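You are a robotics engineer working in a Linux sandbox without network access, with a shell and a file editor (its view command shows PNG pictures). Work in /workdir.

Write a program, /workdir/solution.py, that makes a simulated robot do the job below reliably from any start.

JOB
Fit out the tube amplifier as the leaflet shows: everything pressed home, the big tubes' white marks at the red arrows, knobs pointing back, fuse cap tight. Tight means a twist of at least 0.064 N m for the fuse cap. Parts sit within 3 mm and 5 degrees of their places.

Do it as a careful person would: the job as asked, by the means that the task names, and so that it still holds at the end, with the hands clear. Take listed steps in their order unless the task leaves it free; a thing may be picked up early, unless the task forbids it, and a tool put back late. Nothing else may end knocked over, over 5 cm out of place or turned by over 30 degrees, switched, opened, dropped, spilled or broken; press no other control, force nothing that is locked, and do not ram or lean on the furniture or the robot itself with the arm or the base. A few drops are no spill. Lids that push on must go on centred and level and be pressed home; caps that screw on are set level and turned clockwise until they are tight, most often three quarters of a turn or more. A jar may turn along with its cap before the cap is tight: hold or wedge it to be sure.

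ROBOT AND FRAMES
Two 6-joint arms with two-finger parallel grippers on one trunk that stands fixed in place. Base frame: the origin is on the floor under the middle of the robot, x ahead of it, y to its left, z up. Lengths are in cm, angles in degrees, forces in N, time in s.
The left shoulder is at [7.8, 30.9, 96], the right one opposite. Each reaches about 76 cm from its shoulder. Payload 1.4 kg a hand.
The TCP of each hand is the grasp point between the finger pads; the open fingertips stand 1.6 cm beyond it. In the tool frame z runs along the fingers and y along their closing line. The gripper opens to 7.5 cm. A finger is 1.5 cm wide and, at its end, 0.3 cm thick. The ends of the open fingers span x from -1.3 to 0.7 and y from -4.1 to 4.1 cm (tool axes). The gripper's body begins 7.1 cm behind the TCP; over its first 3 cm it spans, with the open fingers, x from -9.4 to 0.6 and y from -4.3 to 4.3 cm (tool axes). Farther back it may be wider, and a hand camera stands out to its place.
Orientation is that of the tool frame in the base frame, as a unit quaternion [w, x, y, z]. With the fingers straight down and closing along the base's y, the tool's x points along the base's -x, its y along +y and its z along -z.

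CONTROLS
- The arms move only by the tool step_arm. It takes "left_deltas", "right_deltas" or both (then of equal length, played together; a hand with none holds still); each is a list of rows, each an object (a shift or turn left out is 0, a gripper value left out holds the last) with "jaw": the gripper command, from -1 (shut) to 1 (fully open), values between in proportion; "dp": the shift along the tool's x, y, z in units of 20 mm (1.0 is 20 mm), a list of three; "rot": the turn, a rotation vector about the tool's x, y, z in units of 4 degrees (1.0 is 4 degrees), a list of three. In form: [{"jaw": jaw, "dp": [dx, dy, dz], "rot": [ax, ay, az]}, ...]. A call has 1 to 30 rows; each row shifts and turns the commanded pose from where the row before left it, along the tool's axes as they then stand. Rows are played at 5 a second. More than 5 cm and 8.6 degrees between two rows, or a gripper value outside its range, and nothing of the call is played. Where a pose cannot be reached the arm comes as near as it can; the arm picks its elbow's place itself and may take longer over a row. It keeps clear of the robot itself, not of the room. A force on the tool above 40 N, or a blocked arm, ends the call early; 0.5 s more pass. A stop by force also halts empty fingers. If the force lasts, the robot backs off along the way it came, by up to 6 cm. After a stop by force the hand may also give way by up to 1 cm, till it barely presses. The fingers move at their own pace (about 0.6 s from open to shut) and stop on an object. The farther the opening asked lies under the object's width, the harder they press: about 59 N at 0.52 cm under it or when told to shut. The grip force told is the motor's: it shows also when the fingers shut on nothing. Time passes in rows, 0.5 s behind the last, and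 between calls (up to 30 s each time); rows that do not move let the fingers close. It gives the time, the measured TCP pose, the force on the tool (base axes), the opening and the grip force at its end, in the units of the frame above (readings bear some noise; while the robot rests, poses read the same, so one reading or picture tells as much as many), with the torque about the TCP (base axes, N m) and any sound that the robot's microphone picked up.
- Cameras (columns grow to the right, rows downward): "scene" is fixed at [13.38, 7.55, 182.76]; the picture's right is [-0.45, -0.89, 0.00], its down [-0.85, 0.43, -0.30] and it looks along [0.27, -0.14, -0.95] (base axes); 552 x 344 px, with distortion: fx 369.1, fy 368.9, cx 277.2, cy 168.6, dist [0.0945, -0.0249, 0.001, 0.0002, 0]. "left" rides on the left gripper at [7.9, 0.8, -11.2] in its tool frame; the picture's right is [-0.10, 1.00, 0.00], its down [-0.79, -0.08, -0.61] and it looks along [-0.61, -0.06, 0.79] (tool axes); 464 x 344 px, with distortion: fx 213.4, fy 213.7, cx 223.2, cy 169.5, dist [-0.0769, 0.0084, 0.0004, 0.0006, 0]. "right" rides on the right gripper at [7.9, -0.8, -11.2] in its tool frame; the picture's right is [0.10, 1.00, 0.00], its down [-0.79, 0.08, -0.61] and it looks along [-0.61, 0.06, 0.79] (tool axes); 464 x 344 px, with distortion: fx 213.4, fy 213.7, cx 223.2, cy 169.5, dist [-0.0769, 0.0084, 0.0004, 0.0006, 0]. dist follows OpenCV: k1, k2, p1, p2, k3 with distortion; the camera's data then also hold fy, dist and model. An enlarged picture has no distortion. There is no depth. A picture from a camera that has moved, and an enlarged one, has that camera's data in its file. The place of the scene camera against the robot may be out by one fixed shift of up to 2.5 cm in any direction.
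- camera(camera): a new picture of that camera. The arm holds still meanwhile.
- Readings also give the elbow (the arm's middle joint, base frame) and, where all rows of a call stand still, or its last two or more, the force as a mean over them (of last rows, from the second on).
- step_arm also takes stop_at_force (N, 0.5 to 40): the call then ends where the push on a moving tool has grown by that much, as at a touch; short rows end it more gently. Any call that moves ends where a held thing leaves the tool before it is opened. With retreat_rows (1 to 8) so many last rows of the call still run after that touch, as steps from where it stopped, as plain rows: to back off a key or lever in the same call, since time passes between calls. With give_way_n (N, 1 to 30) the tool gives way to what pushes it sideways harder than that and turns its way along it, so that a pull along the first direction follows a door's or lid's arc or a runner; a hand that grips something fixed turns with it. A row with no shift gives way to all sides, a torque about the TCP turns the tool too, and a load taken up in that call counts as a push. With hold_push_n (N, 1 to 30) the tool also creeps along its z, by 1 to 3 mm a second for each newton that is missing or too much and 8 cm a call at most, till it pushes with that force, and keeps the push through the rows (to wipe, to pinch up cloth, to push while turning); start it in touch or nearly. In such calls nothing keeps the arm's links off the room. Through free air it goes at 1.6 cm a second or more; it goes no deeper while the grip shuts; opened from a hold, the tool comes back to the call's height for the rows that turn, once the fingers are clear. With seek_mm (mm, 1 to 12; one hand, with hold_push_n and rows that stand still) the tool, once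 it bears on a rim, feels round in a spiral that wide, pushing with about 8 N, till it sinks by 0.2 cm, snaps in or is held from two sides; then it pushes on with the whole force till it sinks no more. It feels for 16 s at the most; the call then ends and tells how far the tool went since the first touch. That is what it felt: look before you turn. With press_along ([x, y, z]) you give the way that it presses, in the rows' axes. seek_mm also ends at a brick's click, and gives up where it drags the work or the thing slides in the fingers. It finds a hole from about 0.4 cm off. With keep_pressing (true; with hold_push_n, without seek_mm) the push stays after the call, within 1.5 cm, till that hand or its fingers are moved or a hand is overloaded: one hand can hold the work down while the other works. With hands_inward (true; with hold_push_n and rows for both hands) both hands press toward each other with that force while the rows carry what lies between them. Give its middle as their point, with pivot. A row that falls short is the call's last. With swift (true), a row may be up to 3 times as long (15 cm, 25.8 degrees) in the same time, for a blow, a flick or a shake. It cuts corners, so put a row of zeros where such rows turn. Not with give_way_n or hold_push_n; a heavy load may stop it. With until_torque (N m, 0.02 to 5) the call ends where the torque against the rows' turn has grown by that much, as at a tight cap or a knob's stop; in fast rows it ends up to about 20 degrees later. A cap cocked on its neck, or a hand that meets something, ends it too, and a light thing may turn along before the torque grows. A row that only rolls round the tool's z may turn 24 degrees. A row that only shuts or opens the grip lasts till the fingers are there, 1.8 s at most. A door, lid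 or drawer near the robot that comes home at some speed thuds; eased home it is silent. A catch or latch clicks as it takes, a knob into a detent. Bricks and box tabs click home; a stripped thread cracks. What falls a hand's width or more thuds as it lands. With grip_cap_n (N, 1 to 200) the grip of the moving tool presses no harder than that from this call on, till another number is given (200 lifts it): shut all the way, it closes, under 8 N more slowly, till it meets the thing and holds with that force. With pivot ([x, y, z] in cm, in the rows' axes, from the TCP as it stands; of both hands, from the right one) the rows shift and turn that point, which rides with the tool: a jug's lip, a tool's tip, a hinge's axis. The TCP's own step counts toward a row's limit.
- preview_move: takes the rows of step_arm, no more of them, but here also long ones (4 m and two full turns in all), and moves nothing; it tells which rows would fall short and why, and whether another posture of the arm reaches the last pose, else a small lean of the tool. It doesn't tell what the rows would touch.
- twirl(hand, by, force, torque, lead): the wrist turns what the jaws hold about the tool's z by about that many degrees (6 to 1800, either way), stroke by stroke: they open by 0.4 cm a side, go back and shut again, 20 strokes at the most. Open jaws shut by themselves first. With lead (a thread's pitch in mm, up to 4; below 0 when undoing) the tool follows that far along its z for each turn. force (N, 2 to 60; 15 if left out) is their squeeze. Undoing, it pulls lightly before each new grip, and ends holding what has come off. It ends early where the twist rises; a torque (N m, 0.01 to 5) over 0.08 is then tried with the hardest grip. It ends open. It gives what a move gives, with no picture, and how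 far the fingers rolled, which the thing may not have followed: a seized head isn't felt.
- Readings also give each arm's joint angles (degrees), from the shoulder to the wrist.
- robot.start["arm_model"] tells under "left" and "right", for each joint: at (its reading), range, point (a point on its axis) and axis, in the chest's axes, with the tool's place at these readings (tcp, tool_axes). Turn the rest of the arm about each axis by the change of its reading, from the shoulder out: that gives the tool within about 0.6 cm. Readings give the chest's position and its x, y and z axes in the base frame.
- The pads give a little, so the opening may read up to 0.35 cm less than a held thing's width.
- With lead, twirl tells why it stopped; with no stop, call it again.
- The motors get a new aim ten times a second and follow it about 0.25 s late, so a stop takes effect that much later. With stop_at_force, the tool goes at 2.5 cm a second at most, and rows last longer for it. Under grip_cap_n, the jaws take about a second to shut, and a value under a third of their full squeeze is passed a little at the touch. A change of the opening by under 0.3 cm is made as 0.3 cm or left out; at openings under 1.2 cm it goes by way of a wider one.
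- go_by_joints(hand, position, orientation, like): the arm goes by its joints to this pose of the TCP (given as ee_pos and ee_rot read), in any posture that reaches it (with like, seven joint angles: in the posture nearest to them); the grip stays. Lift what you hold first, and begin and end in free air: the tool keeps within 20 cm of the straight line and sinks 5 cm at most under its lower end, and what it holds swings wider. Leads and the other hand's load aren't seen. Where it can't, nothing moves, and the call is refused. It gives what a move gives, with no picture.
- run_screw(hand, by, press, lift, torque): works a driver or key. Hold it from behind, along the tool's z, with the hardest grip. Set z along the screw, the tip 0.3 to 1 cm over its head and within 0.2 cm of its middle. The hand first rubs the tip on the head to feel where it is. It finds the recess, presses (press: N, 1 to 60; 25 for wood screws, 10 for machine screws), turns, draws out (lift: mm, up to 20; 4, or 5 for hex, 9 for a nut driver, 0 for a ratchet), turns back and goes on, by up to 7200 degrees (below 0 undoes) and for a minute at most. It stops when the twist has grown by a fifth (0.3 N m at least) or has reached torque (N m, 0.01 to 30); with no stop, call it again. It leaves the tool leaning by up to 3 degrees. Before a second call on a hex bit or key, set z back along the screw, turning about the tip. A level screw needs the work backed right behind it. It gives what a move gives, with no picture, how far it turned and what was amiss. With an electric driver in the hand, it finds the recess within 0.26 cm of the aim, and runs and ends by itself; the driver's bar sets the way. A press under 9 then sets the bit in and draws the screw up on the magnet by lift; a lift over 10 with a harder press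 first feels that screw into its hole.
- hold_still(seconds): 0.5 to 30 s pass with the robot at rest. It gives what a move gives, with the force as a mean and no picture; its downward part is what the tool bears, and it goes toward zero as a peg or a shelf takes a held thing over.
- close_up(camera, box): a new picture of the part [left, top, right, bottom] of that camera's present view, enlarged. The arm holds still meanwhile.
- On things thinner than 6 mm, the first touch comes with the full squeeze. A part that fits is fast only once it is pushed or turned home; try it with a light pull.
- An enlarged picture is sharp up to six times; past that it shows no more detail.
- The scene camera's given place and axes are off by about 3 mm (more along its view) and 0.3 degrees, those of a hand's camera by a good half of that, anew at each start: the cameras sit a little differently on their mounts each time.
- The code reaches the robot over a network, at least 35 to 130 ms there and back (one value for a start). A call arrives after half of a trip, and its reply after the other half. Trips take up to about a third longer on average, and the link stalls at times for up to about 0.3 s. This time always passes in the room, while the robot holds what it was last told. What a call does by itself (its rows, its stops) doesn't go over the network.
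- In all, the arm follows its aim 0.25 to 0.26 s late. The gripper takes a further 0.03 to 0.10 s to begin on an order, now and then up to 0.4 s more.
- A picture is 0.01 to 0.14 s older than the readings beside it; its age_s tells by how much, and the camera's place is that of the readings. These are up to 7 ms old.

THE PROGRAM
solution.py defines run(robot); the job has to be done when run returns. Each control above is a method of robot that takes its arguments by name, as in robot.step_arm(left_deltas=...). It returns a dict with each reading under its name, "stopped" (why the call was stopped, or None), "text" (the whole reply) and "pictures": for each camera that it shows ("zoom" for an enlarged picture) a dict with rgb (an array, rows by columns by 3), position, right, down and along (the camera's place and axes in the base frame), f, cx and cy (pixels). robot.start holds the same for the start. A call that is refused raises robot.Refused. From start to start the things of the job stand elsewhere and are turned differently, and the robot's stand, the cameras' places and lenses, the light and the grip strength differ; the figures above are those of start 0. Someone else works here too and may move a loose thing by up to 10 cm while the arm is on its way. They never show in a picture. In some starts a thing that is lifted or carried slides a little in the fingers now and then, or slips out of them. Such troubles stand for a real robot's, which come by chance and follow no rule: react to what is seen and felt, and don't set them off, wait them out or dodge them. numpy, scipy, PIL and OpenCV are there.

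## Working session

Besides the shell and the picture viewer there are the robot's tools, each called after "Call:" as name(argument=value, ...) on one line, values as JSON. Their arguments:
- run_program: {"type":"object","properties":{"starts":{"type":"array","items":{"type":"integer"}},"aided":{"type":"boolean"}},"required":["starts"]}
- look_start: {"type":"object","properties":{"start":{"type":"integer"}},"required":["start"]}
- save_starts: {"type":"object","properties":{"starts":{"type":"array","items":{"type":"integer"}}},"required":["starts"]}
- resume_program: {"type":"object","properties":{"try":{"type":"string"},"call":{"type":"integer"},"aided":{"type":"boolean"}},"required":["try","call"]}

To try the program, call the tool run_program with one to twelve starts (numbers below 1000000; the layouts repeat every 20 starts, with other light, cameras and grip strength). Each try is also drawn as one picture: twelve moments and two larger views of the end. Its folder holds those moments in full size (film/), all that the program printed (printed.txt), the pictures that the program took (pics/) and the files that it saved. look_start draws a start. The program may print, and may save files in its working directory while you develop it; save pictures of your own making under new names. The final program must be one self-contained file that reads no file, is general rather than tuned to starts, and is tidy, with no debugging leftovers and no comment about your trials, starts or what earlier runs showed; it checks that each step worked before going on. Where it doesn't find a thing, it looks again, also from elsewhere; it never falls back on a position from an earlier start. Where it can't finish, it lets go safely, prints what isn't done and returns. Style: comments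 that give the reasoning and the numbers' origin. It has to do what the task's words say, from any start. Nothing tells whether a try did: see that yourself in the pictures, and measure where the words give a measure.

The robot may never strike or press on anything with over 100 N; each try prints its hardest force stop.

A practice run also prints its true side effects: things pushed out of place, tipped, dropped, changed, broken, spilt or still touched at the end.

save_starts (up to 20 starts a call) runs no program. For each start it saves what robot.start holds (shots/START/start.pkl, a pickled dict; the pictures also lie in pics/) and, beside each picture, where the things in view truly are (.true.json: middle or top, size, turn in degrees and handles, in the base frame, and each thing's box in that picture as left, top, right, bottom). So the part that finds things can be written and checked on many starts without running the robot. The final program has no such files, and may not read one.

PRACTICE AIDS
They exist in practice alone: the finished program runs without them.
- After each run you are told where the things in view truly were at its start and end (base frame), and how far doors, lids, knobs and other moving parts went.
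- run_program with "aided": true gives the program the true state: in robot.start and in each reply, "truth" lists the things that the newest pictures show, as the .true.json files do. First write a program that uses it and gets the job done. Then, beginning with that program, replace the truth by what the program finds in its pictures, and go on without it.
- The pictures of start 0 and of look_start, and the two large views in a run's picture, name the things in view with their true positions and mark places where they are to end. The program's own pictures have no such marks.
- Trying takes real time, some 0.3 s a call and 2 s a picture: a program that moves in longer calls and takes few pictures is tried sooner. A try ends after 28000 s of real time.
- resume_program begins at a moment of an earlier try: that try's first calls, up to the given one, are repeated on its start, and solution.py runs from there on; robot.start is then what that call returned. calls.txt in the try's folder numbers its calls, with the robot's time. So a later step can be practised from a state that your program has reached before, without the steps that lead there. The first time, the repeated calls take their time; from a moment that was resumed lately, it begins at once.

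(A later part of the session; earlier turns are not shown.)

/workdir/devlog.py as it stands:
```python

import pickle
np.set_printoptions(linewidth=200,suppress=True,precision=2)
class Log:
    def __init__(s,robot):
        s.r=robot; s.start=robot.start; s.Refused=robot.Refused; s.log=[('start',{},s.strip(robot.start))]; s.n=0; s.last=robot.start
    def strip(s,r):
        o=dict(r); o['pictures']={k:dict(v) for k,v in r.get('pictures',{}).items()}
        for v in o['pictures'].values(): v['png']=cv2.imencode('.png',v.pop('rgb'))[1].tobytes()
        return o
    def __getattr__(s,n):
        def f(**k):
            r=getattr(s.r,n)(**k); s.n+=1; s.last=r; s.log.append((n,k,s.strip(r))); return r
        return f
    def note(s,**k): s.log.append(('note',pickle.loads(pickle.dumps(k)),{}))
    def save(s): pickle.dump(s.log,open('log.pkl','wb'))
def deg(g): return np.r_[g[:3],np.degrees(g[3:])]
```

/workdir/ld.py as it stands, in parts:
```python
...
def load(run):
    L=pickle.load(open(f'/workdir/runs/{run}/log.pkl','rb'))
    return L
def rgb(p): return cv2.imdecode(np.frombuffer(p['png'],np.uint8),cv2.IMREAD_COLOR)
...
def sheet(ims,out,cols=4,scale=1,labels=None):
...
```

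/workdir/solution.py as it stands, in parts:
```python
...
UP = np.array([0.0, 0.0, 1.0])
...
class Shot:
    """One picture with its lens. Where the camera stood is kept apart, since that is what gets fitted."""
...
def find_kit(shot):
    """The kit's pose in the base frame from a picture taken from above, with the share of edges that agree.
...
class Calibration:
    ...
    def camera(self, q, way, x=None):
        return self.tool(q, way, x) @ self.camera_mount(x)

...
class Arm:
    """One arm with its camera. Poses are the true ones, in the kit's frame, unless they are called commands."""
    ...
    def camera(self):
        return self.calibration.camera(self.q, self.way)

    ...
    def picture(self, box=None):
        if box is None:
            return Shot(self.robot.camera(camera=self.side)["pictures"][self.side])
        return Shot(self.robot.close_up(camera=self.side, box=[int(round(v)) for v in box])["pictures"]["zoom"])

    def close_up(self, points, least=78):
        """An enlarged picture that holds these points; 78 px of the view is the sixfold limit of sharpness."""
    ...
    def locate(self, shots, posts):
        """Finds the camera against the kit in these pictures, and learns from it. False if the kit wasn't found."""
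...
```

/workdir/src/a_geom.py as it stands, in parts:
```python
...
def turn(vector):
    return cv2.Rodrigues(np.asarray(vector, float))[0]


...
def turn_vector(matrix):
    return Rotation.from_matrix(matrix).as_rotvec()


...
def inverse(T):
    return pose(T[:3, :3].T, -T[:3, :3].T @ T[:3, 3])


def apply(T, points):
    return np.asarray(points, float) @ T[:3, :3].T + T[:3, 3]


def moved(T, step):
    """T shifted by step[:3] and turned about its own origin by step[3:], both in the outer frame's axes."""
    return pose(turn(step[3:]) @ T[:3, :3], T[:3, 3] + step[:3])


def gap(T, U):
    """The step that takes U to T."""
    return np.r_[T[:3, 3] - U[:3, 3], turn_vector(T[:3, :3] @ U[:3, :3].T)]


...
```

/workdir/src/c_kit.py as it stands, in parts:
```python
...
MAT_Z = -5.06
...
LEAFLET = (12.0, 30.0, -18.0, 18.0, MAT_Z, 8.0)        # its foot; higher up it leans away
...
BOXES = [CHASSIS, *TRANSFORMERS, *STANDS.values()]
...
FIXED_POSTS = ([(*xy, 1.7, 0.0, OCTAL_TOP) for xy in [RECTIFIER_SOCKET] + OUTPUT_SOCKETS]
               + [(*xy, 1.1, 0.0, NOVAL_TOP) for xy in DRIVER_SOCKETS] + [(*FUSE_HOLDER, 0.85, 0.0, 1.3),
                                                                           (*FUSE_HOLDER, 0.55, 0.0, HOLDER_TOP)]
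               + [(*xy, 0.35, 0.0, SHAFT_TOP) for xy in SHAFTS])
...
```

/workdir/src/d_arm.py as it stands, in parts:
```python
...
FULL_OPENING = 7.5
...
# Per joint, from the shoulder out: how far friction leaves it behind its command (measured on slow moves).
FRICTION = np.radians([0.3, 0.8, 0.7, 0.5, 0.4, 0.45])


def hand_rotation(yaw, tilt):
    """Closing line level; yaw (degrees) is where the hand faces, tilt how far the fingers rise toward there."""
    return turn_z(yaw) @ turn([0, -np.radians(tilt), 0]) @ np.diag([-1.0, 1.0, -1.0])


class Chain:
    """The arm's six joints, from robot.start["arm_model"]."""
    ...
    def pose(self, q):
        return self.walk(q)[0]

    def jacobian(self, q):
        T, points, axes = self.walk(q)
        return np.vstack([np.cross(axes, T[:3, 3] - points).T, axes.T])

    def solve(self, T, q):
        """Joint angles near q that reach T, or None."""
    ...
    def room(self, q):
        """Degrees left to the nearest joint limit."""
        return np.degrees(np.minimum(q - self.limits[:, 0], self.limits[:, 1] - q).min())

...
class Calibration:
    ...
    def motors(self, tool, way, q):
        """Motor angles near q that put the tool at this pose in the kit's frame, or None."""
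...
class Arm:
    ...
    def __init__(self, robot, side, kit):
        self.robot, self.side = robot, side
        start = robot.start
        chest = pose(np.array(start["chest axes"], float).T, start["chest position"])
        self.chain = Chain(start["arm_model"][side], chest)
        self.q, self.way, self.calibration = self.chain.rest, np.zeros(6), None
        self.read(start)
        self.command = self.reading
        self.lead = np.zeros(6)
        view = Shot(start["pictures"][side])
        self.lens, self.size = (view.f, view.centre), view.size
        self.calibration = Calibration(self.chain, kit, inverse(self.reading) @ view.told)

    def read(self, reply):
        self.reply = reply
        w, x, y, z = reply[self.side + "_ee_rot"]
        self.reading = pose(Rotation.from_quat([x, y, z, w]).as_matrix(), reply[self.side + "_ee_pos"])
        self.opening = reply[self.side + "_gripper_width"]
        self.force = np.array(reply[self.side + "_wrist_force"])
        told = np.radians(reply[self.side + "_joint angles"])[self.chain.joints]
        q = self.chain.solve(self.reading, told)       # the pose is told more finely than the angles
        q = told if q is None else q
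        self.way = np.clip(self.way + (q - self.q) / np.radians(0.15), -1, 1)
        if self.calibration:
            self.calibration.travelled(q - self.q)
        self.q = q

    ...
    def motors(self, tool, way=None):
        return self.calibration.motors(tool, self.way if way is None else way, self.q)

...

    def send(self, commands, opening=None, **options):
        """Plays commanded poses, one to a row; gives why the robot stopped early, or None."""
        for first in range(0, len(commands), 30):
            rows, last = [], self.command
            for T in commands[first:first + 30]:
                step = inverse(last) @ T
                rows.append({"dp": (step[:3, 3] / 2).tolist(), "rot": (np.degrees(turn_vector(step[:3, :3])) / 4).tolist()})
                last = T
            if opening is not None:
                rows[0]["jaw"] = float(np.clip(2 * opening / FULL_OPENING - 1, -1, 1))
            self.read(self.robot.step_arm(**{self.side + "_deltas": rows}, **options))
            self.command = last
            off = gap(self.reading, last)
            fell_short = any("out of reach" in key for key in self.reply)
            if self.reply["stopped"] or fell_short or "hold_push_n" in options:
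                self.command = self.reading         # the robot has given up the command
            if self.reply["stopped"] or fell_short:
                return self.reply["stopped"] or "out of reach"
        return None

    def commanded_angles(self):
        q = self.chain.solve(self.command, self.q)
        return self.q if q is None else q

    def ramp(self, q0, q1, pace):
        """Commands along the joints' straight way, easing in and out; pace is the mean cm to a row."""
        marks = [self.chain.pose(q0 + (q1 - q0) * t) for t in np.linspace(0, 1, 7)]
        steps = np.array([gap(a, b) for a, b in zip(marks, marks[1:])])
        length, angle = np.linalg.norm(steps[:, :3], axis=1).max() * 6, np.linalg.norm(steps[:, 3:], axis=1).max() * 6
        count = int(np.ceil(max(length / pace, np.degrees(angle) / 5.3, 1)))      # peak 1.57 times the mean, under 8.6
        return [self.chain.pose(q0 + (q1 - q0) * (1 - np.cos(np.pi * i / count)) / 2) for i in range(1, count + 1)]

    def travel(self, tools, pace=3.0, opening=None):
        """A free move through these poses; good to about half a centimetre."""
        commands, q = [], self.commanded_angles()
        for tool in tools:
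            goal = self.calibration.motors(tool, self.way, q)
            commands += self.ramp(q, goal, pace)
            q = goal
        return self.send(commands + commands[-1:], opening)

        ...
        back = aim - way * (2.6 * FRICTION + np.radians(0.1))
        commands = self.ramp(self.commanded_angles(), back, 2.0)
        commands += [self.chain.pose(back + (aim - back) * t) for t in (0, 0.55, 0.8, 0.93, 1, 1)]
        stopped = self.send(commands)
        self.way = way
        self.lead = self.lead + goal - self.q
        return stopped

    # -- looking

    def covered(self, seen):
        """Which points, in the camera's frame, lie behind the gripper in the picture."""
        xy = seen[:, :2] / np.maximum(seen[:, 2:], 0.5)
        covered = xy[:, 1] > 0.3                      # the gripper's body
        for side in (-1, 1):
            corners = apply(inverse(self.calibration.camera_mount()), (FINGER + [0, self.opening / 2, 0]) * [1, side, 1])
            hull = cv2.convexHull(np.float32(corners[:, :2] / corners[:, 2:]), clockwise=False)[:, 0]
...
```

View /workdir/v/a.png

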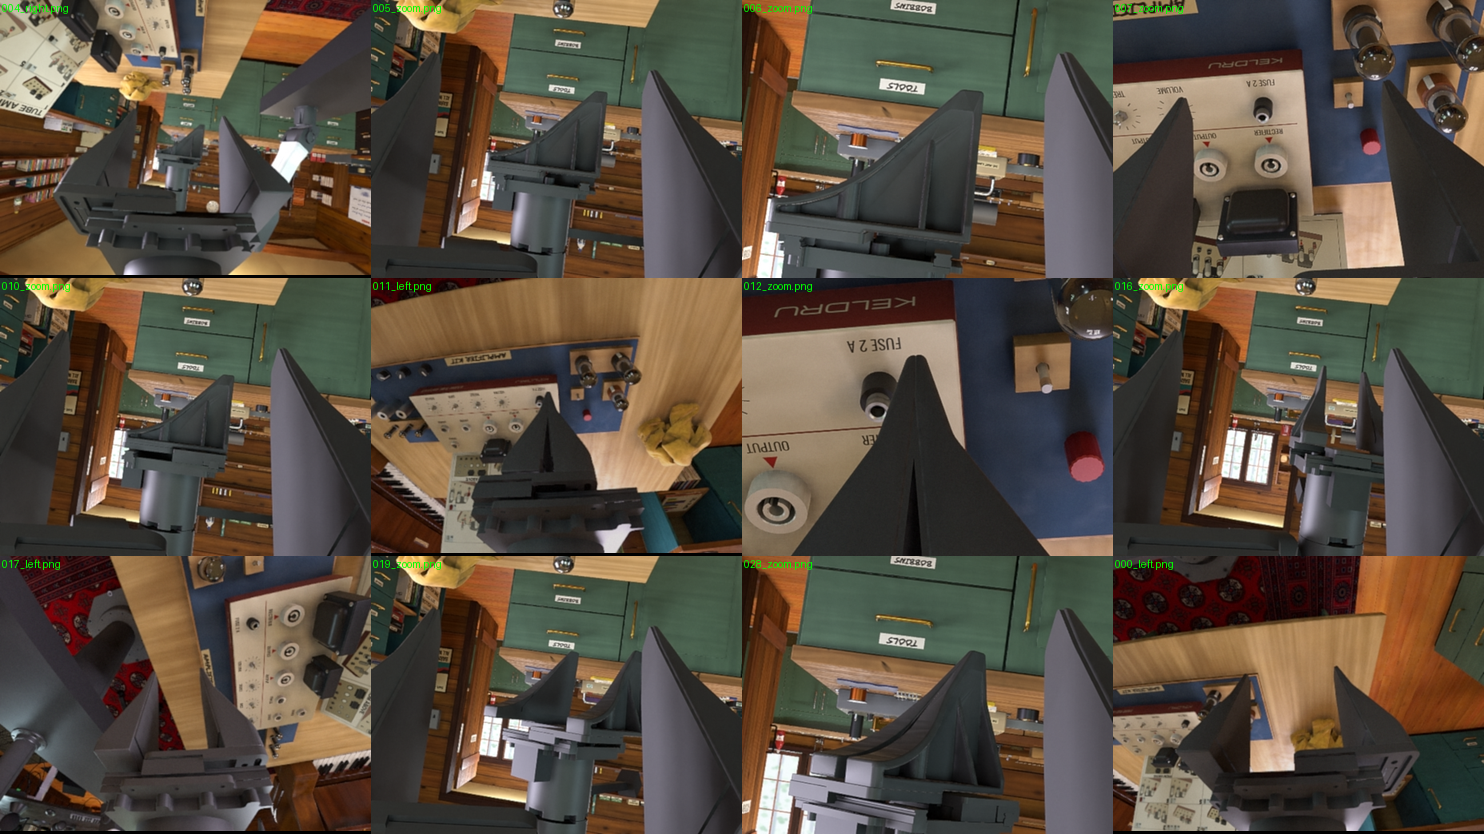

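```bash
cd /workdir && python3 - <<'E'
s=open('src/d_arm.py').read()
s=s.replace('''FRICTION = np.radians([0.3, 0.8, 0.7, 0.5, 0.4, 0.45])
''','''FRICTION = np.radians([0.22, 0.9, 0.25, 0.1, 0.32, 0.35])
STIFFNESS = np.array([80.0, 80.0, 80.0, 40.0, 10.0, 10.0])       # N m a radian, from torque against lag in a push
''')
s=s.replace('''        self.lead = np.zeros(6)
        view''','''        self.sag, self.load = np.zeros(6), np.zeros(6)
        view''')
s=s.replace('''        told = np.radians(reply[self.side + "_joint angles"])[self.chain.joints]
        q = self.chain.solve(self.reading, told)       # the pose is told more finely than the angles
        q = told if q is None else q
''','''        self.moment = np.array(reply[self.side + "_moment"])
        # Angles (to 0.045 degrees) and pose (to 0.02 cm and 0.07 degrees) are rounded apart, so both count.
        told = np.radians(reply[self.side + "_joint angles"])[self.chain.joints]
        scale = np.radians(0.045) / np.r_[[0.02] * 3, np.radians([0.07] * 3)]
        J = self.chain.jacobian(told) * scale[:, None]
        q = told + np.linalg.solve(J.T @ J + np.eye(6), J.T @ (gap(self.reading, self.chain.pose(told)) * scale))
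''')
a=s.index('    def send(self'); b=s.index('    def commanded_angles')
s=s[:a]+'''    def send(self, commands, opening=None, **options):
        """Plays commanded poses, a row to each; gives why the robot stopped early, or None."""
        poses, last = [], self.command
        for T in commands:
            step = gap(T, last)
            count = int(max(np.linalg.norm(step[:3]) / 4.9, np.degrees(np.linalg.norm(step[3:])) / 8.5)) + 1
            poses += [moved(last, step * (i + 1) / count) for i in range(count)]
            last = T
        for first in range(0, len(poses), 30):
            rows, last = [], self.command
            for T in poses[first:first + 30]:
                step = inverse(last) @ T
                rows.append({"dp": (step[:3, 3] / 2).tolist(), "rot": (np.degrees(turn_vector(step[:3, :3])) / 4).tolist()})
                last = T
            if opening is not None:
                rows[0]["jaw"] = float(np.clip(2 * opening / FULL_OPENING - 1, -1, 1))
            self.read(self.robot.step_arm(**{self.side + "_deltas": rows}, **options))
            self.command = last
            fell_short = any("out of reach" in key for key in self.reply)
            if self.reply["stopped"] or fell_short or "hold_push_n" in options:
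                self.command = self.reading         # the robot has given up the command
            if self.reply["stopped"] or fell_short:
                return self.reply["stopped"] or "out of reach"
        return None

'''+s[b:]
a=s.index('    def travel(self'); b=s.index('    # -- looking')
s=s[:a]+'''    def lead(self, way):
        """How far the command has to run ahead of joints that turn these ways."""
        return self.sag + FRICTION * way

    def learn_sag(self, before):
        """A joint that has just moved freely trails by its friction; the rest of its lag is sag."""
        lag, travel = self.commanded_angles() - self.q, self.q - before
        self.sag += 0.5 * (np.abs(travel) > np.radians(0.2)) * (lag - self.lead(np.sign(travel)))

    def travel(self, tools, pace=3.0, opening=None):
        """A free move through these poses; good to about half a centimetre."""
        commands, command, q = [], self.commanded_angles(), self.q
        for tool in tools:
            before, q = q, self.calibration.motors(tool, self.way, q)
            aim = q + self.lead(np.clip((q - before) / np.radians(0.5), -1, 1))
            commands += self.ramp(command, aim, pace)
            command = aim
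        stopped = self.send(commands + commands[-1:], opening)
        if not stopped:
            self.learn_sag(before)
        return stopped

    def aim(self, tool):
        """Commanded angles that bring the tool to a pose nearby, against friction and the gears' play."""
        want = self.motors(tool) - self.q
        way = np.where(np.abs(want) > np.radians(0.04), np.sign(want), 0)
        goal = self.motors(tool, np.where(way == 0, self.way, way))
        return np.where(way == 0, self.commanded_angles(), goal + self.lead(way))

    def miss(self, tool, point):
        """How far the tool is off a pose: level and upward at this point of the tool, and turned (degrees)."""
        now = self.tool()
        shift = apply(tool, point) - apply(now, point)
        return np.linalg.norm(shift[:2]), abs(shift[2]), np.degrees(np.linalg.norm(gap(tool, now)[3:]))

    def steer(self, tool, point=(0, 0, 0), within=(0.06, 0.2, 0.6), tries=8):
        """Creeps to a pose nearby. The joints stick and slip, so it goes on until a try lands close enough."""
        for attempt in range(tries):
            if all(np.array(self.miss(tool, point)) < np.array(within) * (1 + 0.1 * attempt)):
                return True
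            before, command, aim = self.q, self.commanded_angles(), self.aim(tool)
            if self.send([self.chain.pose(command + (aim - command) * t) for t in (0.6, 0.9, 1)]):
                return False
            self.learn_sag(before)
        return False

    def strain(self, force, point):
        """What to add to the joints' commands for the tool to push with a force (kit's axes) at one of its points.

        The joints are springs of unlike strength, so a plain shift of the command would also push sideways.
        """
        force = self.calibration.kit[:3, :3] @ force
        lever = self.reading[:3, :3] @ point
        return self.chain.jacobian(self.q).T @ np.r_[force / 100, np.cross(lever, force) / 100] / STIFFNESS

'''+s[b:]
open('src/d_arm.py','w').write(s)
E
cat > src/f_plan.py <<'E'


# ------------------------------------------------------------------ room for the hand

def hand_points(opening):
    """Points over the fingers, the gripper's body, the wrist and the camera, in the tool frame."""
    points = []
    for z in np.arange(1.6, -7.2, -0.55):
        back = np.interp(-z, [-1.6, 0, 2.8, 3.9, 4.6], [-0.4, -1.8, -4.6, -6.6, -9.3])
        thickness = np.interp(-z, [-1.6, 0, 3, 7.1], [0.35, 0.75, 1.8, 3.2])
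        points += [(x, side * (opening / 2 + y), z) for x in np.linspace(back, 0.7, int(2 - back)) for y in (0, thickness)
                   for side in (-1, 1)]

    def block(x, y, z):
        grid = np.stack(np.meshgrid(*(np.linspace(a, b, int((b - a) / 1.1) + 2) for a, b in (x, y, z))), -1).reshape(-1, 3)
        return grid[((grid == grid.min(0)) | (grid == grid.max(0))).any(1)]

    return np.vstack([points, block((-9.4, 0.7), (-4.4, 4.4), (-10.1, -7.1)), block((-8.5, 0.0), (-3.6, 3.6), (-24, -10.1)),
                      block((6.8, 10.0), (-2.4, 2.4), (-13.8, -10.6)), block((0.0, 7.0), (-1.5, 1.5), (-15.0, -12.5))])


def clearance(points, posts):
    """The least distance from these points (kit's frame) to the mat, the kit's boxes and the posts."""
    least = points[:, 2].min() - MAT_Z
    for box in BOXES + [LEAFLET]:
        out = np.maximum(np.array(box[0::2]) - points, points - np.array(box[1::2]))
        least = min(least, (np.linalg.norm(np.maximum(out, 0), axis=1) + np.minimum(out.max(1), 0)).min())
    for x, y, radius, z0, z1 in FIXED_POSTS + posts:
        out = np.stack([np.hypot(points[:, 0] - x, points[:, 1] - y) - radius, points[:, 2] - z1], 1)
        least = min(least, (np.linalg.norm(np.maximum(out, 0), axis=1) + np.minimum(out.max(1), 0)).min())
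    return least
E
cat > t10.py <<'E'
import numpy as np,pickle,glob,sys,time
exec(''.join(open(f).read() for f in sorted(glob.glob('src/[a-z]_*.py'))))
np.set_printoptions(linewidth=200,suppress=True,precision=1)
s=pickle.load(open('shots/0/start.pkl','rb'))
chest = pose(np.array(s["chest axes"], float).T, s["chest position"])
ch={k:Chain(s['arm_model'][k],chest) for k in('left','right')}
K=pose(None,(58,0,80.46))
big=[(0,0,1.65,0,10.6),(0,6.5,1.65,0,10.6),(0,13,1.65,0,8.4)]
sh=[(6,-12.5,1.3,0,6.1),(0,-6.5,1.3,0,6.1),(0,-12.5,1.3,0,6.1)]
lb=[(-12.5,22.5,1.65,-5,5.4),(-12.5,30,1.65,-5,5.4),(-5,30,1.65,-5,3.2)]
dr=[(1.5,y,1,-5,.85) for y in(-21.5,-26.7,-31.9)]; ss=[(-6,y,1.3,-5,.95) for y in(-21.1,-26.7,-32.3)]
def table(name,side,p,op,posts):
    print(name); H=hand_points(op)
    print('     ',' '.join('%7d'%y for y in range(-105,106,15)))
    for tilt in (10,20,30,40,50):
        row=[]
        for yaw in range(-105,106,15):
            T=pose(hand_rotation(yaw,tilt),p); q=ch[side].solve(K@T,ch[side].rest)
            row.append('   -   ' if q is None else '%4.1f/%2d'%(clearance(apply(T,H),posts),ch[side].room(q)))
        print('%5d'%tilt,' '.join(row))
table('pick out1','left',(-12.5,22.5,-2),4.5,lb[1:])
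table('pick out2','left',(-12.5,30,-2),4.5,lb[2:])
table('pick rect','left',(-5,30,-2),4.5,[])
table('put 0','left',(0,0,3.2),4.3,[])
table('put 6.5','left',(0,6.5,3.2),4.3,big[:1])
table('put 13','left',(0,13,3.2),4.3,big[:2])
table('pick dr1','right',(1.5,-21.5,-1),3.2,dr[1:]+ss)
table('put far','right',(6,-12.5,3.7),3,big)
table('put -6.5','right',(0,-6.5,4.2),3.4,big+sh[:1])
table('put -12.5','right',(0,-12.5,4.2),3.4,big+sh[:2])
table('fuse','left',(-6.6,13,3.2),2.5,big)
table('knob 4.5 R','right',(-6.6,4.5,2),3.5,big+sh)
E
python3 t10.py
```

```text
pick out1
         -105     -90     -75     -60     -45     -30     -15       0      15      30      45      60      75      90     105
   10 -0.3/25 -0.2/40 -0.3/48 -0.3/50 -0.3/52 -0.3/53 -0.3/53 -0.3/53 -0.3/52 -0.3/51 -1.1/49 -0.8/47 -1.1/34 -0.2/19 -1.1/ 3
   20 -0.3/21 -0.2/37 -0.3/53 -0.3/60 -0.3/65 -0.3/66 -0.3/65 -0.3/66 -0.3/67 -0.3/63 -0.7/58 -0.5/46 -0.3/30 -0.2/14    -   
   30 -0.3/15 -0.2/32 -0.3/50 -0.3/62 -0.5/57 -0.4/54 -0.3/53 -0.3/54 -0.3/56 -0.3/59 -0.3/60 -0.3/42 -0.3/25 -0.2/ 8    -   
   40 -0.7/ 9 -0.4/28 -0.7/48 -0.9/54 -1.2/48 -0.4/44 -0.2/42 -0.2/43 -0.2/46 -0.2/51 -0.2/52 -0.2/39 -0.2/19 -0.2/ 1    -   
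   50 -1.1/ 1 -1.2/22 -1.1/39 -1.3/45 -1.4/41 -0.4/35 -0.1/33 -0.1/34 -0.1/37 -0.1/44 -0.1/42 -0.1/35 -0.1/12    -       -   
pick out2
         -105     -90     -75     -60     -45     -30     -15       0      15      30      45      60      75      90     105
   10 -0.3/14 -0.2/30 -0.3/45 -0.3/50 -0.5/52 -0.3/53 -0.3/54 -0.3/54 -0.3/54 -0.3/53 -0.5/52 -0.3/50 -0.3/45 -0.2/30 -0.3/14
   20 -0.3/ 9 -0.2/25 -0.3/41 -0.3/57 -0.3/63 -0.3/65 -0.3/64 -0.3/63 -0.3/64 -0.3/65 -0.3/63 -0.3/57 -0.3/41 -0.2/25 -0.3/ 9
   30 -0.3/ 3 -0.2/20 -0.3/37 -0.3/55 -0.3/59 -0.3/54 -0.3/52 -0.3/51 -0.3/52 -0.3/55 -0.3/59 -0.3/55 -0.3/37 -0.2/20 -0.3/ 3
   40    -    -0.2/14 -0.2/33 -0.2/50 -0.2/51 -0.2/45 -0.2/42 -0.2/40 -0.2/42 -0.2/45 -0.2/51 -0.2/50 -0.2/33 -0.2/14    -   
   50    -    -0.1/ 6 -0.1/28 -0.1/40 -0.1/45 -0.1/37 -0.1/32 -0.1/31 -0.1/33 -0.1/37 -0.1/45 -0.1/40 -0.1/28 -0.1/ 6    -   
pick rect
         -105     -90     -75     -60     -45     -30     -15       0      15      30      45      60      75      90     105
   10 -0.3/14 -0.2/29 -0.3/34 -0.3/36 -0.3/38 -0.3/40 -0.3/41 -0.2/41 -0.3/41 -0.3/40 -0.3/38 -0.3/36 -0.3/34 -0.2/29 -0.3/14
   20 -0.3/10 -0.2/25 -0.3/38 -0.3/45 -0.3/51 -0.3/56 -0.3/59 -0.2/60 -0.3/59 -0.3/56 -0.3/51 -0.3/45 -0.3/38 -0.2/25 -0.3/10
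   30 -0.3/ 5 -0.2/21 -0.3/39 -0.3/54 -0.3/64 -0.3/72 -0.3/74 -0.2/73 -0.3/74 -0.3/72 -0.3/64 -0.3/54 -0.3/39 -0.2/21 -0.3/ 5
   40    -    -0.2/16 -0.2/35 -0.2/51 -0.2/57 -0.2/66 -0.2/62 -0.2/61 -0.2/62 -0.2/66 -0.2/57 -0.2/51 -0.2/35 -0.2/16    -   
   50    -    -0.1/ 9 -0.1/32 -0.1/41 -0.1/49 -0.1/56 -0.1/52 -0.1/50 -0.1/52 -0.1/56 -0.1/49 -0.1/41 -2.1/32 -2.1/ 9    -   
put 0
         -105     -90     -75     -60     -45     -30     -15       0      15      30      45      60      75      90     105
   10    -       -       -       -       -       -       -       -       -       -       -       -       -       -       -   
   20    -       -       -       -       -       -       -       -       -       -       -       -       -       -       -   
   30    -       -       -       -     0.5/25  0.5/30  0.5/25    -       -       -       -       -       -       -       -   
   40    -       -     0.5/35  0.5/51  0.5/59  0.5/61  0.5/59  0.5/51  0.5/35    -       -       -       -       -       -   
   50    -     0.1/18  0.3/50  0.2/61  0.6/68  0.6/69  0.6/68  0.6/61  0.6/50  0.6/18    -       -       -       -       -   
put 6.5
         -105     -90     -75     -60     -45     -30     -15       0      15      30      45      60      75      90     105
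   10    -       -       -       -       -       -       -       -       -       -       -       -       -       -       -   
   20    -       -       -       -       -       -       -       -       -       -       -       -       -       -       -   
   30    -       -     0.4/25  0.3/39 -0.7/47 -0.3/50 -0.0/50 -0.1/45 -0.5/36    -       -       -       -       -       -   
   40    -       -     0.5/44  0.5/59  0.4/68 -0.1/70  0.2/70  0.0/66 -0.3/56 -1.2/39    -       -       -       -       -   
   50    -    -0.4/31  0.6/46  0.6/56  0.6/69  0.6/75  0.4/75  0.3/66 -0.2/54 -1.1/44 -1.5/18    -       -       -       -   
put 13
         -105     -90     -75     -60     -45     -30     -15       0      15      30      45      60      75      90     105
   10    -       -       -       -       -       -       -       -       -       -       -       -       -       -       -   
   20    -       -       -    -0.5/21 -1.2/28 -0.7/32 -0.2/32 -0.3/30 -0.5/26 -1.1/17    -       -       -       -       -   
   30    -       -     0.4/30  0.3/42 -0.7/50 -0.3/55 -0.0/56 -0.1/54 -0.5/47 -1.2/38 -1.2/23    -       -       -       -   
   40    -     0.1/18  0.5/43  0.5/59  0.4/68 -0.1/75  0.2/75  0.0/73 -0.3/64 -1.2/53 -1.3/34    -       -       -       -   
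   50    -     0.2/24  0.6/43  0.6/52  0.6/63  0.6/76  0.4/75  0.3/71 -0.2/58 -1.1/48 -1.5/40    -       -       -       -   
pick dr1
         -105     -90     -75     -60     -45     -30     -15       0      15      30      45      60      75      90     105
   10    -       -       -       -       -       -       -       -       -       -       -       -       -       -       -   
   20    -       -       -     1.1/15  0.6/27  0.8/34  1.1/39  1.1/42  0.9/42  0.8/40  1.1/36  1.1/29  1.1/18    -       -   
   30    -       -       -     1.1/26  1.1/42  1.1/53  1.1/60  1.1/64  0.8/64  0.4/61  0.7/54  1.1/44  1.1/30    -       -   
   40    -       -       -     0.6/34  0.6/53  0.8/61  1.0/70  1.1/71  0.9/72  0.2/70  0.2/63  0.1/55  1.1/38    -       -   
   50    -       -       -    -1.8/39 -1.8/44 -0.7/54  0.6/66  1.2/72  0.8/71  0.1/68 -1.1/56 -0.9/46  0.5/39    -       -   
put far
         -105     -90     -75     -60     -45     -30     -15       0      15      30      45      60      75      90     105
   10    -       -       -       -       -       -       -       -       -       -       -       -       -       -       -   
   20    -       -       -       -       -       -       -       -       -       -       -       -       -       -       -   
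   30    -       -       -       -       -       -       -       -     1.2/14    -       -       -       -       -       -   
   40    -       -       -       -       -     1.3/20  1.3/46  1.3/55  1.3/58  1.3/56  1.3/48  1.3/30    -       -       -   
   50    -       -       -       -       -     1.4/49  1.4/60  1.4/67  1.4/68  1.4/68  1.4/63  1.4/51    -       -       -   
put -6.5
         -105     -90     -75     -60     -45     -30     -15       0      15      30      45      60      75      90     105
   10    -       -       -       -       -       -       -       -       -       -       -       -       -       -       -   
   20    -       -       -       -       -       -       -       -       -       -       -       -       -       -       -   
   30    -       -       -       -       -       -     0.0/34  0.5/43  0.5/48  0.2/48  0.1/45  0.4/37  0.9/21    -       -   
   40    -       -       -       -       -    -0.5/37  0.1/54  0.7/64  0.8/70  0.6/70  1.0/66  1.7/57  1.8/42    -       -   
   50    -       -       -       -       -    -0.6/44  0.3/54  0.9/66  1.1/76  1.3/76  2.0/69  2.0/56  2.0/46  1.4/29    -   
put -12.5
         -105     -90     -75     -60     -45     -30     -15       0      15      30      45      60      75      90     105
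   10    -       -       -       -       -       -       -       -       -       -       -       -       -       -       -   
   20    -       -       -       -       -       -     1.2/22  1.5/27  1.6/29  1.1/28  1.0/25  1.1/17    -       -       -   
   30    -       -       -       -     1.0/18  0.7/35  1.1/45  1.6/51  1.7/54  1.4/53  1.5/48  1.4/40  1.7/27    -       -   
   40    -       -       -       -     0.4/31  0.4/50  1.2/63  1.6/71  1.8/74  1.7/73  1.8/67  1.7/57  1.8/41  1.6/15    -   
   50    -       -       -       -     0.1/40  0.2/47  1.1/58  1.7/70  1.9/76  1.9/77  2.0/64  1.9/52  1.9/43  1.7/23    -   
fuse
         -105     -90     -75     -60     -45     -30     -15       0      15      30      45      60      75      90     105
   10  0.5/20  0.5/22 -0.6/24 -0.3/26 -0.3/27 -0.9/28 -0.8/28 -0.2/28 -0.2/27 -0.9/25 -0.3/23  0.5/20  0.5/18  0.5/ 8    -   
   20  0.4/21  0.4/29  0.1/36  0.4/42 -0.1/46 -0.0/48  0.1/48  0.4/46  0.4/43 -0.0/37 -0.1/31  0.4/23  0.4/14  0.4/ 4    -   
   30  0.4/20  0.4/34  0.4/46  0.4/56  0.4/62  0.4/66  0.4/66  0.4/64  0.4/58  0.4/49  0.4/38  0.4/24  0.4/ 9    -       -   
   40  0.5/18  0.5/39  0.5/53  0.5/60  0.5/70  0.5/68  0.5/68  0.5/70  0.5/62  0.5/55  0.5/44  0.5/24  0.5/ 1    -       -   
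   50  0.7/14  0.7/38  0.7/43  0.7/53  0.7/60  0.7/57  0.7/56  0.7/59  0.7/56  0.7/46  0.7/39  0.7/22    -       -       -   
knob 4.5 R
         -105     -90     -75     -60     -45     -30     -15       0      15      30      45      60      75      90     105
   10    -       -       -       -       -       -       -       -       -       -       -       -       -       -       -   
   20    -       -       -       -       -       -       -       -       -       -       -       -       -       -       -   
   30    -       -       -       -       -       -    -0.4/26 -0.4/41  0.2/48 -0.3/52 -0.4/52 -0.7/48 -0.1/40  0.2/25    -   
   40    -       -       -       -       -       -     0.4/44  0.4/60  0.4/67  0.4/69  0.4/69  0.4/67  0.3/59  0.2/44    -   
   50    -       -       -       -       -     0.5/29  0.5/45  0.5/55  0.5/67  0.5/73  0.5/73  0.5/67  0.5/55  0.2/45 -1.0/27
```

```bash
cd /workdir && cat > exlib.py <<'E'
KIT0=np.array([58,0,80.46])
def truth(robot,name,near):
    best=None
    for t in robot.last.get('truth',[]) if isinstance(robot.last.get('truth',[]),list) else []:
        if t['name']==name:
            d=np.linalg.norm(np.array(t['centre'])-KIT0-near)
            if best is None or d<best[0]: best=(d,t)
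    return None if best is None else dict(c=np.array(best[1]['centre'])-KIT0,yaw=best[1]['yaw'],tilt=best[1]['tilt'])
def look(robot,a,tag,posts=(),zooms=(),name=None):
    pre=a.tool(); shots=[a.picture(),a.picture([116,40,348,212])]
    ok=a.locate(shots,list(posts))
    tr=truth(robot,name,a.tool()[:3,3]) if name else None
    for z in zooms: a.close_up(z)
    robot.note(tag=tag,camera=a.camera(),tool=a.tool(),truth=tr,opening=a.opening,side=a.side,ok=ok)
    print(tag,ok,round(a.fit.share,2),a.fit.hits,'innov',deg(gap(a.tool(),pre)),'tool',a.tool()[:3,3],tr,'t',a.reply['clock'])
    return tr
def ball(c,r): return np.array(c)+r*np.vstack([np.eye(3),-np.eye(3)])
def lifted(T,h): return pose(T[:3,:3],T[:3,3]+[0,0,h])
def grip(a,opening,**o): return a.send([a.command]*2,opening,**o)
def steer(a,T,point=(0,0,0),**k):
    n=a.robot.n; ok=a.steer(T,point,**k); print('  steer',ok,a.robot.n-n,np.array(a.miss(T,point)))
def press(robot,a,T,point,forces,tag=''):
    base=a.aim(T); q0=a.commanded_angles()
    for f in forces:
        aim=base+a.strain(np.array([0,0,-f]),point); c=a.commanded_angles()
        st=a.send([a.chain.pose(c+(aim-c)*t) for t in(0.33,0.66,1,1)])
        now=a.tool(); print('  press',f,st,'tip',apply(now,point)-apply(T,point),'rot',deg(gap(now,T))[3:],'F',a.force,'M',a.moment,a.opening,[ (k,v) for k,v in a.reply.items() if 'sound' in k or 'hear' in k])
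        if st: print(a.reply['text']); break
def relax(a):
    c=a.commanded_angles(); aim=a.q+a.sag
    a.send([a.chain.pose(c+(aim-c)*t) for t in(0.25,0.5,0.75,1,1)])
E
cat > e3.py <<'E'
def transfer(robot,a,name,xy,foot,length,gz,y0,y1,tilt,width,to,top,seat,forces):
    G=pose(hand_rotation(y0,tilt),(*xy,gz)); mid=(*xy,foot+length/2)
    a.travel([lifted(G,16)]); a.travel([lifted(G,7)],opening=width+1.6); look(robot,a,'above',zooms=[ball(mid,length/2),ball((*xy,foot+2),1.7)],name=name)
    steer(a,lifted(G,4)); a.travel([G],pace=1.0); steer(a,G); look(robot,a,'at',zooms=[ball(mid,length/2),ball((*xy,foot+2),1.7)],name=name); steer(a,G)
    grip(a,0); print('grip',a.opening,a.reply[a.side+'_gripper_force'],a.force); look(robot,a,'gripped',name=name)
    tip=apply(inverse(a.tool()),(*xy,foot)); axis=a.tool()[:3,:3].T@UP
    a.travel([lifted(G,2),lifted(G,4)],pace=0.7); print('lift',a.opening,a.force)
    def held(tag):
        T=a.tool(); tr=look(robot,a,tag,zooms=[ball(apply(T,tip+axis*length/2),length/2),ball(apply(T,tip+axis*1.5),1.8),ball(apply(T,tip),1.8)],name=name)
        if tr: print('   in hand: centre off',tr['c']-apply(a.tool(),tip+axis*length/2))
        return tr
    held('lifted')
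    P=pose(hand_rotation(y1,tilt)); P[:3,3]=np.array([*to,top])-P[:3,:3]@tip
    a.travel([lifted(G,15),lifted(P,9),lifted(P,2)]); tr=held('over')
    steer(a,lifted(P,1),tip); a.travel([lifted(P,0.3)],pace=0.5); steer(a,lifted(P,0.3),tip); held('hover'); steer(a,lifted(P,0.3),tip)
    S=lifted(P,seat-top)
    press(robot,a,lifted(P,-0.2),tip,[0]);press(robot,a,S,tip,forces[:3]); held('pressed0')
    press(robot,a,S,tip,forces[3:]); held('pressed'); relax(a); print('relaxed',a.force,apply(a.tool(),tip)-apply(S,tip))
    grip(a,width+0.9); held('released'); a.travel([lifted(S,3),lifted(S,10)],pace=1.5); look(robot,a,'done',zooms=[ball((*to,top+1),2)],name=name)
def run(robot):
    robot=Log(robot)
    try:
        kit,_=find_kit(Shot(robot.start['pictures']['scene']))
        a=Arm(robot,'left',kit)
        a.travel([pose(hand_rotation(-20,15),(-12,20,18))]); look(robot,a,'first')
        transfer(robot,a,'output tube',(-12.5,22.5),-4.86,10.2,-1.0,-50,0,40,3.3,(0,0),1.48,0.05,[0,3,6,9,12,15,18,21,24,27])
        a.travel([pose(hand_rotation(-20,15),(-15,25,18))])
        a=Arm(robot,'right',kit)
        a.travel([pose(hand_rotation(10,15),(-10,-15,18))]); look(robot,a,'first')
        transfer(robot,a,'driver tube',(1.5,-21.5),-4.56,5.4,-1.0,0,0,40,2.0,(6,-12.5),0.82,0.1,[0,3,6,9,12,15,18,21,24,27])
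    finally: robot.save()
E
cat > build.sh <<'E'
#!/bin/bash
# build.sh exp.py : src + dev logger + experiment
cd /workdir
cat src/[a-z]_*.py > solution.py
if [ -n "$1" ]; then cat devlog.py exlib.py "$@" >> solution.py; fi
python3 -m py_compile solution.py
E
./build.sh e3.py
```

```text
(no output)
```

Call:
run_program(starts=[0], aided=true)

```text
start 0: the program crashed; ended at 44 s after 47 calls; force stops 0; side effects: ta output is still touched; picture: runs/009_start0/film.png
truly, at the start (base frame, cm): rectifier tube middle [53.0, 30.0, 79.6], turned -55.0 degrees; output tube middle [45.5, 22.5, 80.7], turned -140.0 degrees; output tube middle [45.5, 30.0, 80.7], turned -70.0 degrees; driver tube middle [59.5, -21.5, 78.6], turned -90.0 degrees; driver tube middle [59.5, -26.7, 78.6], turned -90.0 degrees; driver tube middle [59.5, -31.9, 78.6], turned -90.0 degrees; tube shield middle [52.0, -21.1, 78.4], turned -90.0 degrees; tube shield middle [52.0, -26.7, 78.4], turned -90.0 degrees; tube shield middle [52.0, -32.3, 78.4], turned -90.0 degrees; fuse cap middle [60.0, 24.0, 76.6], turned -90.0 degrees; pointer knob middle [43.7, -12.8, 76.4], turned -65.0 degrees; pointer knob middle [43.7, -18.6, 76.4], turned -130.0 degrees; pointer knob middle [43.7, -24.4, 76.4], turned -25.0 degrees; pointer knob middle [43.7, -30.2, 76.4], turned -105.0 degrees
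truly, at the end (base frame, cm): cartridge fuse middle [53.5, 21.5, 77.0], turned -90.0 degrees; rectifier tube middle [53.0, 30.0, 79.6], turned -55.0 degrees; output tube middle [43.5, 22.9, 83.4], turned -140.0 degrees; output tube middle [45.5, 30.0, 80.7], turned -70.0 degrees; driver tube middle [59.5, -21.5, 78.6], turned -90.0 degrees; driver tube middle [59.5, -26.7, 78.6], turned -90.0 degrees; driver tube middle [59.5, -31.9, 78.6], turned -90.0 degrees; tube shield middle [52.0, -21.1, 78.4], turned -90.0 degrees; tube shield middle [52.0, -26.7, 78.4], turned -90.0 degrees; tube shield middle [52.0, -32.3, 78.4], turned -90.0 degrees; fuse cap middle [60.0, 24.0, 76.6], turned -90.0 degrees; pointer knob middle [43.7, -12.8, 76.4], turned -65.0 degrees; pointer knob middle [43.7, -18.6, 76.4], turned -130.0 degrees; pointer knob middle [43.7, -24.4, 76.4], turned -25.0 degrees; pointer knob middle [43.7, -30.2, 76.4], turned -105.0 degrees; amplifier kit board middle [55.0, 0.0, 75.7], turned -90.0 degrees
first True 0.91 833 innov [ 1.47 -0.99  0.98  0.14 -3.17 -1.81] tool [-10.42  19.09  18.54] None t 4.1
above True 0.74 581 innov [-0.16 -0.04  0.08  0.07 -0.27 -0.01] tool [-12.57  22.44   5.98] {'c': array([-12.5 ,  22.5 ,   0.24]), 'yaw': -140.0, 'tilt': 0} t 8.6
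  steer False 8 [0.25 0.29 0.49]
  steer False 8 [0.91 0.59 2.46]
at True 0.55 302 innov [ 0.14 -0.02 -0.    0.03 -0.23 -0.12] tool [-11.46  22.37  -0.41] {'c': array([-12.5 ,  22.5 ,   0.24]), 'yaw': -140.0, 'tilt': 0} t 29.6
  steer False 8 [1.01 0.59 2.66]
grip 2.84 59.6 [ 1.1 -0.9  5.8]
gripped True 0.61 323 innov [-0.05 -0.15 -0.03 -0.23  0.05 -0.21] tool [-11.89  22.07  -0.51] {'c': array([-12.4 ,  22.6 ,   0.24]), 'yaw': -141.0, 'tilt': 0} t 40.8
lift 2.84 [-0.7 -0.2 -1.2]
lifted True 0.62 381 innov [-0.12 -0.02 -0.13  0.15  0.14 -0.07] tool [-14.09  22.45   2.11] {'c': array([-14.5 ,  22.9 ,   2.94]), 'yaw': -140.0, 'tilt': 5} t 43.7
   in hand: centre off [0.15 0.04 0.02]
Traceback (most recent call last):
  File "solution.py", line 838, in run
    transfer(robot,a,'output tube',(-12.5,22.5),-4.86,10.2,-1.0,-50,0,40,3.3,(0,0),1.48,0.05,[0,3,6,9,12,15,18,21,24,27])
    ~~~~~~~~^^^^^^^^^^^^^^^^^^^^^^^^^^^^^^^^^^^^^^^^^^^^^^^^^^^^^^^^^^^^^^^^^^^^^^^^^^^^^^^^^^^^^^^^^^^^^^^^^^^^^^^^^^^^^
  File "solution.py", line 826, in transfer
    a.travel([lifted(G,15),lifted(P,9),lifted(P,2)]); tr=held('over')
    ~~~~~~~~^^^^^^^^^^^^^^^^^^^^^^^^^^^^^^^^^^^^^^^^
  File "solution.py", line 646, in travel
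    aim = q + self.lead(np.clip((q - before) / np.radians(0.5), -1, 1))
                                 ~~^~~~~~~~
TypeError: unsupported operand type(s) for -: 'NoneType' and 'float'
```

```bash
cd /workdir && cat > t11.py <<'E'
import numpy as np,pickle,glob,sys
exec(''.join(open(f).read() for f in sorted(glob.glob('src/[a-z]_*.py'))))
from ld import *
np.set_printoptions(linewidth=200,suppress=True,precision=2)
L=load(sys.argv[1]); s=L[0][2]; side=sys.argv[2]
chest = pose(np.array(s["chest axes"], float).T, s["chest position"])
ch=Chain(s['arm_model'][side],chest)
def rd(o):
    w,x,y,z=o[side+'_ee_rot']; return pose(Rotation.from_quat([x,y,z,w]).as_matrix(),o[side+'_ee_pos'])
C=rd(s)
for n,k,o in L[1:]:
    if n=='note': print('--',k.get('tag'))
    if n!='step_arm' or side+'_deltas' not in k: continue
    for r in k[side+'_deltas']: C=C@pose(turn(np.radians(r['rot'])*4),np.array(r['dp'])*2)
    told=np.radians(o[side+'_joint angles'])[ch.joints]; c=ch.solve(C,told)
    print(len(k[side+'_deltas']),np.degrees(told),None if c is None else np.degrees(c-told),o[side+'_ee_pos'],o[side+'_wrist_force'],o['stopped'])
E
python3 t11.py 009_start0 left
cat > pics.py <<'E'
import sys,numpy as np
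from ld import *
L=load(sys.argv[1]); tags=sys.argv[2].split(','); cols=int(sys.argv[3]) if len(sys.argv)>3 else 4; sc=float(sys.argv[4]) if len(sys.argv)>4 else 0.8
ims=[];lab=[];cur=[]
for n,k,o in L[1:]:
    if n in('camera','close_up'): cur.append(rgb(list(o['pictures'].values())[0])[::-1,::-1])
    if n=='note':
        if k.get('tag') in tags or tags==['all']:
            cur=[c for i,c in enumerate(cur) if i!=1]; ims+=cur; lab+=[k['tag']]*len(cur)
        cur=[]
if len(sys.argv)>5:
    sl=eval('np.s_[%s]'%sys.argv[5]); ims=ims[sl]; lab=lab[sl]
sheet(ims,'v/a.png',cols,sc,lab)
E
python3 pics.py 009_start0 above,at,gripped,lifted
```

```text
14 [14.7 31.8 61.2 71.3 88.5 -5.2] [ 0.21  0.31 -0.39  0.16 -0.21  0.35] [47.56, 19.06, 98.87] [0.7, 0.3, 0.3] None
-- first
9 [  3.2  10.8 102.7  38.2  61.7 -37.4] [-0.41 -1.08  0.85 -0.72 -0.43 -0.47] [45.44, 22.26, 95.5] [2.4, -0.5, 0.0] None
5 [  2.8  18.  116.3  17.8  61.6 -37.9] [-0.36  0.25  0.98 -0.71 -0.19 -0.02] [45.44, 22.54, 86.07] [0.4, -0.5, 0.4] None
-- above
3 [  2.5  21.8 119.6  10.8  61.4 -37.4] [-0.22  0.48  0.22 -0.1  -0.34  0.31] [45.28, 22.68, 82.9] [-0.1, -0.9, 1.7] None
3 [  2.8  21.8 119.6  10.8  61.4 -37.9] [ 0.3   0.48 -0.56  0.31 -0.34 -0.11] [45.29, 22.46, 82.93] [-1.2, 0.2, -0.2] None
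3 [  2.9  21.9 119.5  11.1  61.4 -37.4] [ 0.27  0.38 -0.46  0.01 -0.34  0.31] [45.14, 22.38, 82.83] [-0.9, -0.3, 0.0] None
3 [  3.   21.2 119.5  11.4  61.2 -37.9] [ 0.17 -0.72 -0.46 -0.23 -0.14 -0.11] [45.2, 22.34, 83.22] [0.1, 0.8, -1.2] None
3 [  3.   21.7 119.5  11.   61.6 -37.5] [ 0.17  0.86 -0.46 -0.11  0.26  0.42] [45.22, 22.37, 82.95] [-0.3, 0.4, 0.8] None
3 [  2.5  22.  119.4  11.1  61.6 -37.8] [-0.09  0.61 -0.36  0.09  0.26 -0.17] [45.24, 22.73, 82.79] [-1.2, -1.3, 0.3] None
3 [  2.9  21.6 119.5  11.   61.3 -37.3] [ 0.33 -0.88 -0.46  0.19 -0.25  0.2 ] [45.26, 22.37, 83.07] [0.6, 0.0, -1.0] None
3 [  3.   22.  119.4  11.2  61.6 -37.7] [ 0.26  0.63 -0.36 -0.01  0.29 -0.38] [45.18, 22.36, 82.79] [-0.1, -0.1, 0.4] None
6 [  2.8  27.4 121.2   1.5  61.3 -38.3] [0.2  1.07 1.08 0.87 0.22 0.54] [46.34, 22.42, 79.71] [1.7, -0.8, 2.2] None
3 [  2.8  27.5 121.4   1.1  61.4 -38.2] [-0.14  1.13  1.17  2.01  0.75  1.4 ] [46.35, 22.48, 79.69] [1.3, -1.3, 4.8] None
3 [  2.8  27.4 121.5   0.9  61.4 -38.2] [-0.14  1.23  1.07  3.05  0.75  1.4 ] [46.35, 22.47, 79.68] [-0.3, -1.6, 4.2] None
3 [  2.8  27.5 121.5   1.   61.4 -38.2] [-0.14  1.13  1.07  3.9   0.75  1.4 ] [46.34, 22.48, 79.67] [0.8, -1.0, 4.1] None
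3 [  2.8  27.5 121.5   1.   61.4 -38.2] [-0.14  1.13  1.07  3.9   0.75  1.4 ] [46.34, 22.48, 79.67] [0.8, -1.2, 4.4] None
3 [  2.8  27.5 121.5   1.   61.4 -38.2] [-0.14  1.13  1.07  3.9   0.75  1.4 ] [46.33, 22.48, 79.67] [1.1, -0.3, 4.5] None
3 [  2.8  27.5 121.5   1.   61.4 -38.2] [-0.14  1.13  1.07  3.9   0.75  1.4 ] [46.33, 22.48, 79.67] [1.3, -0.9, 4.7] None
3 [  2.8  27.5 121.5   1.   61.4 -38.2] [-0.14  1.13  1.07  3.9   0.75  1.4 ] [46.33, 22.48, 79.66] [0.8, -1.3, 3.7] None
3 [  2.8  27.5 121.5   1.   61.4 -38.2] [-0.14  1.13  1.07  3.9   0.75  1.4 ] [46.33, 22.48, 79.66] [1.3, -1.5, 4.1] None
-- at
3 [  2.8  27.4 121.5   1.   61.4 -38.2] [-0.16  1.06  1.24  4.08  0.78  1.52] [46.33, 22.48, 79.67] [1.0, -1.0, 4.6] None
3 [  2.8  27.4 121.5   1.   61.4 -38.2] [-0.16  1.06  1.24  4.07  0.78  1.51] [46.32, 22.48, 79.67] [1.9, -1.2, 4.0] None
3 [  2.8  27.4 121.5   1.   61.4 -38.2] [-0.16  1.06  1.24  4.07  0.78  1.51] [46.32, 22.48, 79.67] [1.9, -0.5, 4.8] None
3 [  2.8  27.4 121.5   1.   61.4 -38.2] [-0.16  1.06  1.24  4.07  0.77  1.51] [46.32, 22.48, 79.66] [1.9, -1.2, 3.5] None
3 [  2.8  27.4 121.5   1.   61.4 -38.2] [-0.16  1.06  1.24  4.06  0.77  1.5 ] [46.32, 22.49, 79.66] [2.4, -1.0, 3.7] None
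3 [  2.8  27.4 121.5   1.   61.4 -38.2] [-0.16  1.06  1.24  4.06  0.77  1.5 ] [46.32, 22.49, 79.66] [1.6, -0.7, 4.5] None
3 [  2.8  27.4 121.5   1.   61.4 -38.2] [-0.15  1.06  1.23  4.06  0.77  1.5 ] [46.31, 22.49, 79.66] [1.9, -0.3, 4.2] None
3 [  2.8  27.4 121.5   1.   61.4 -38.2] [-0.15  1.06  1.23  4.06  0.77  1.5 ] [46.31, 22.49, 79.66] [2.4, -0.9, 3.9] None
2 [  2.8  27.4 121.5   1.8  60.8 -37.5] [-0.15  1.06  1.23  3.26  1.37  0.8 ] [45.96, 22.23, 79.6] [1.1, -0.9, 5.8] None
-- gripped
10 [  3.   21.6 120.1  13.5  61.9 -37.2] [-0.13 -0.91 -0.63  0.21  0.04  0.1 ] [43.83, 22.5, 82.38] [-0.7, -0.2, -1.2] None
-- lifted
```

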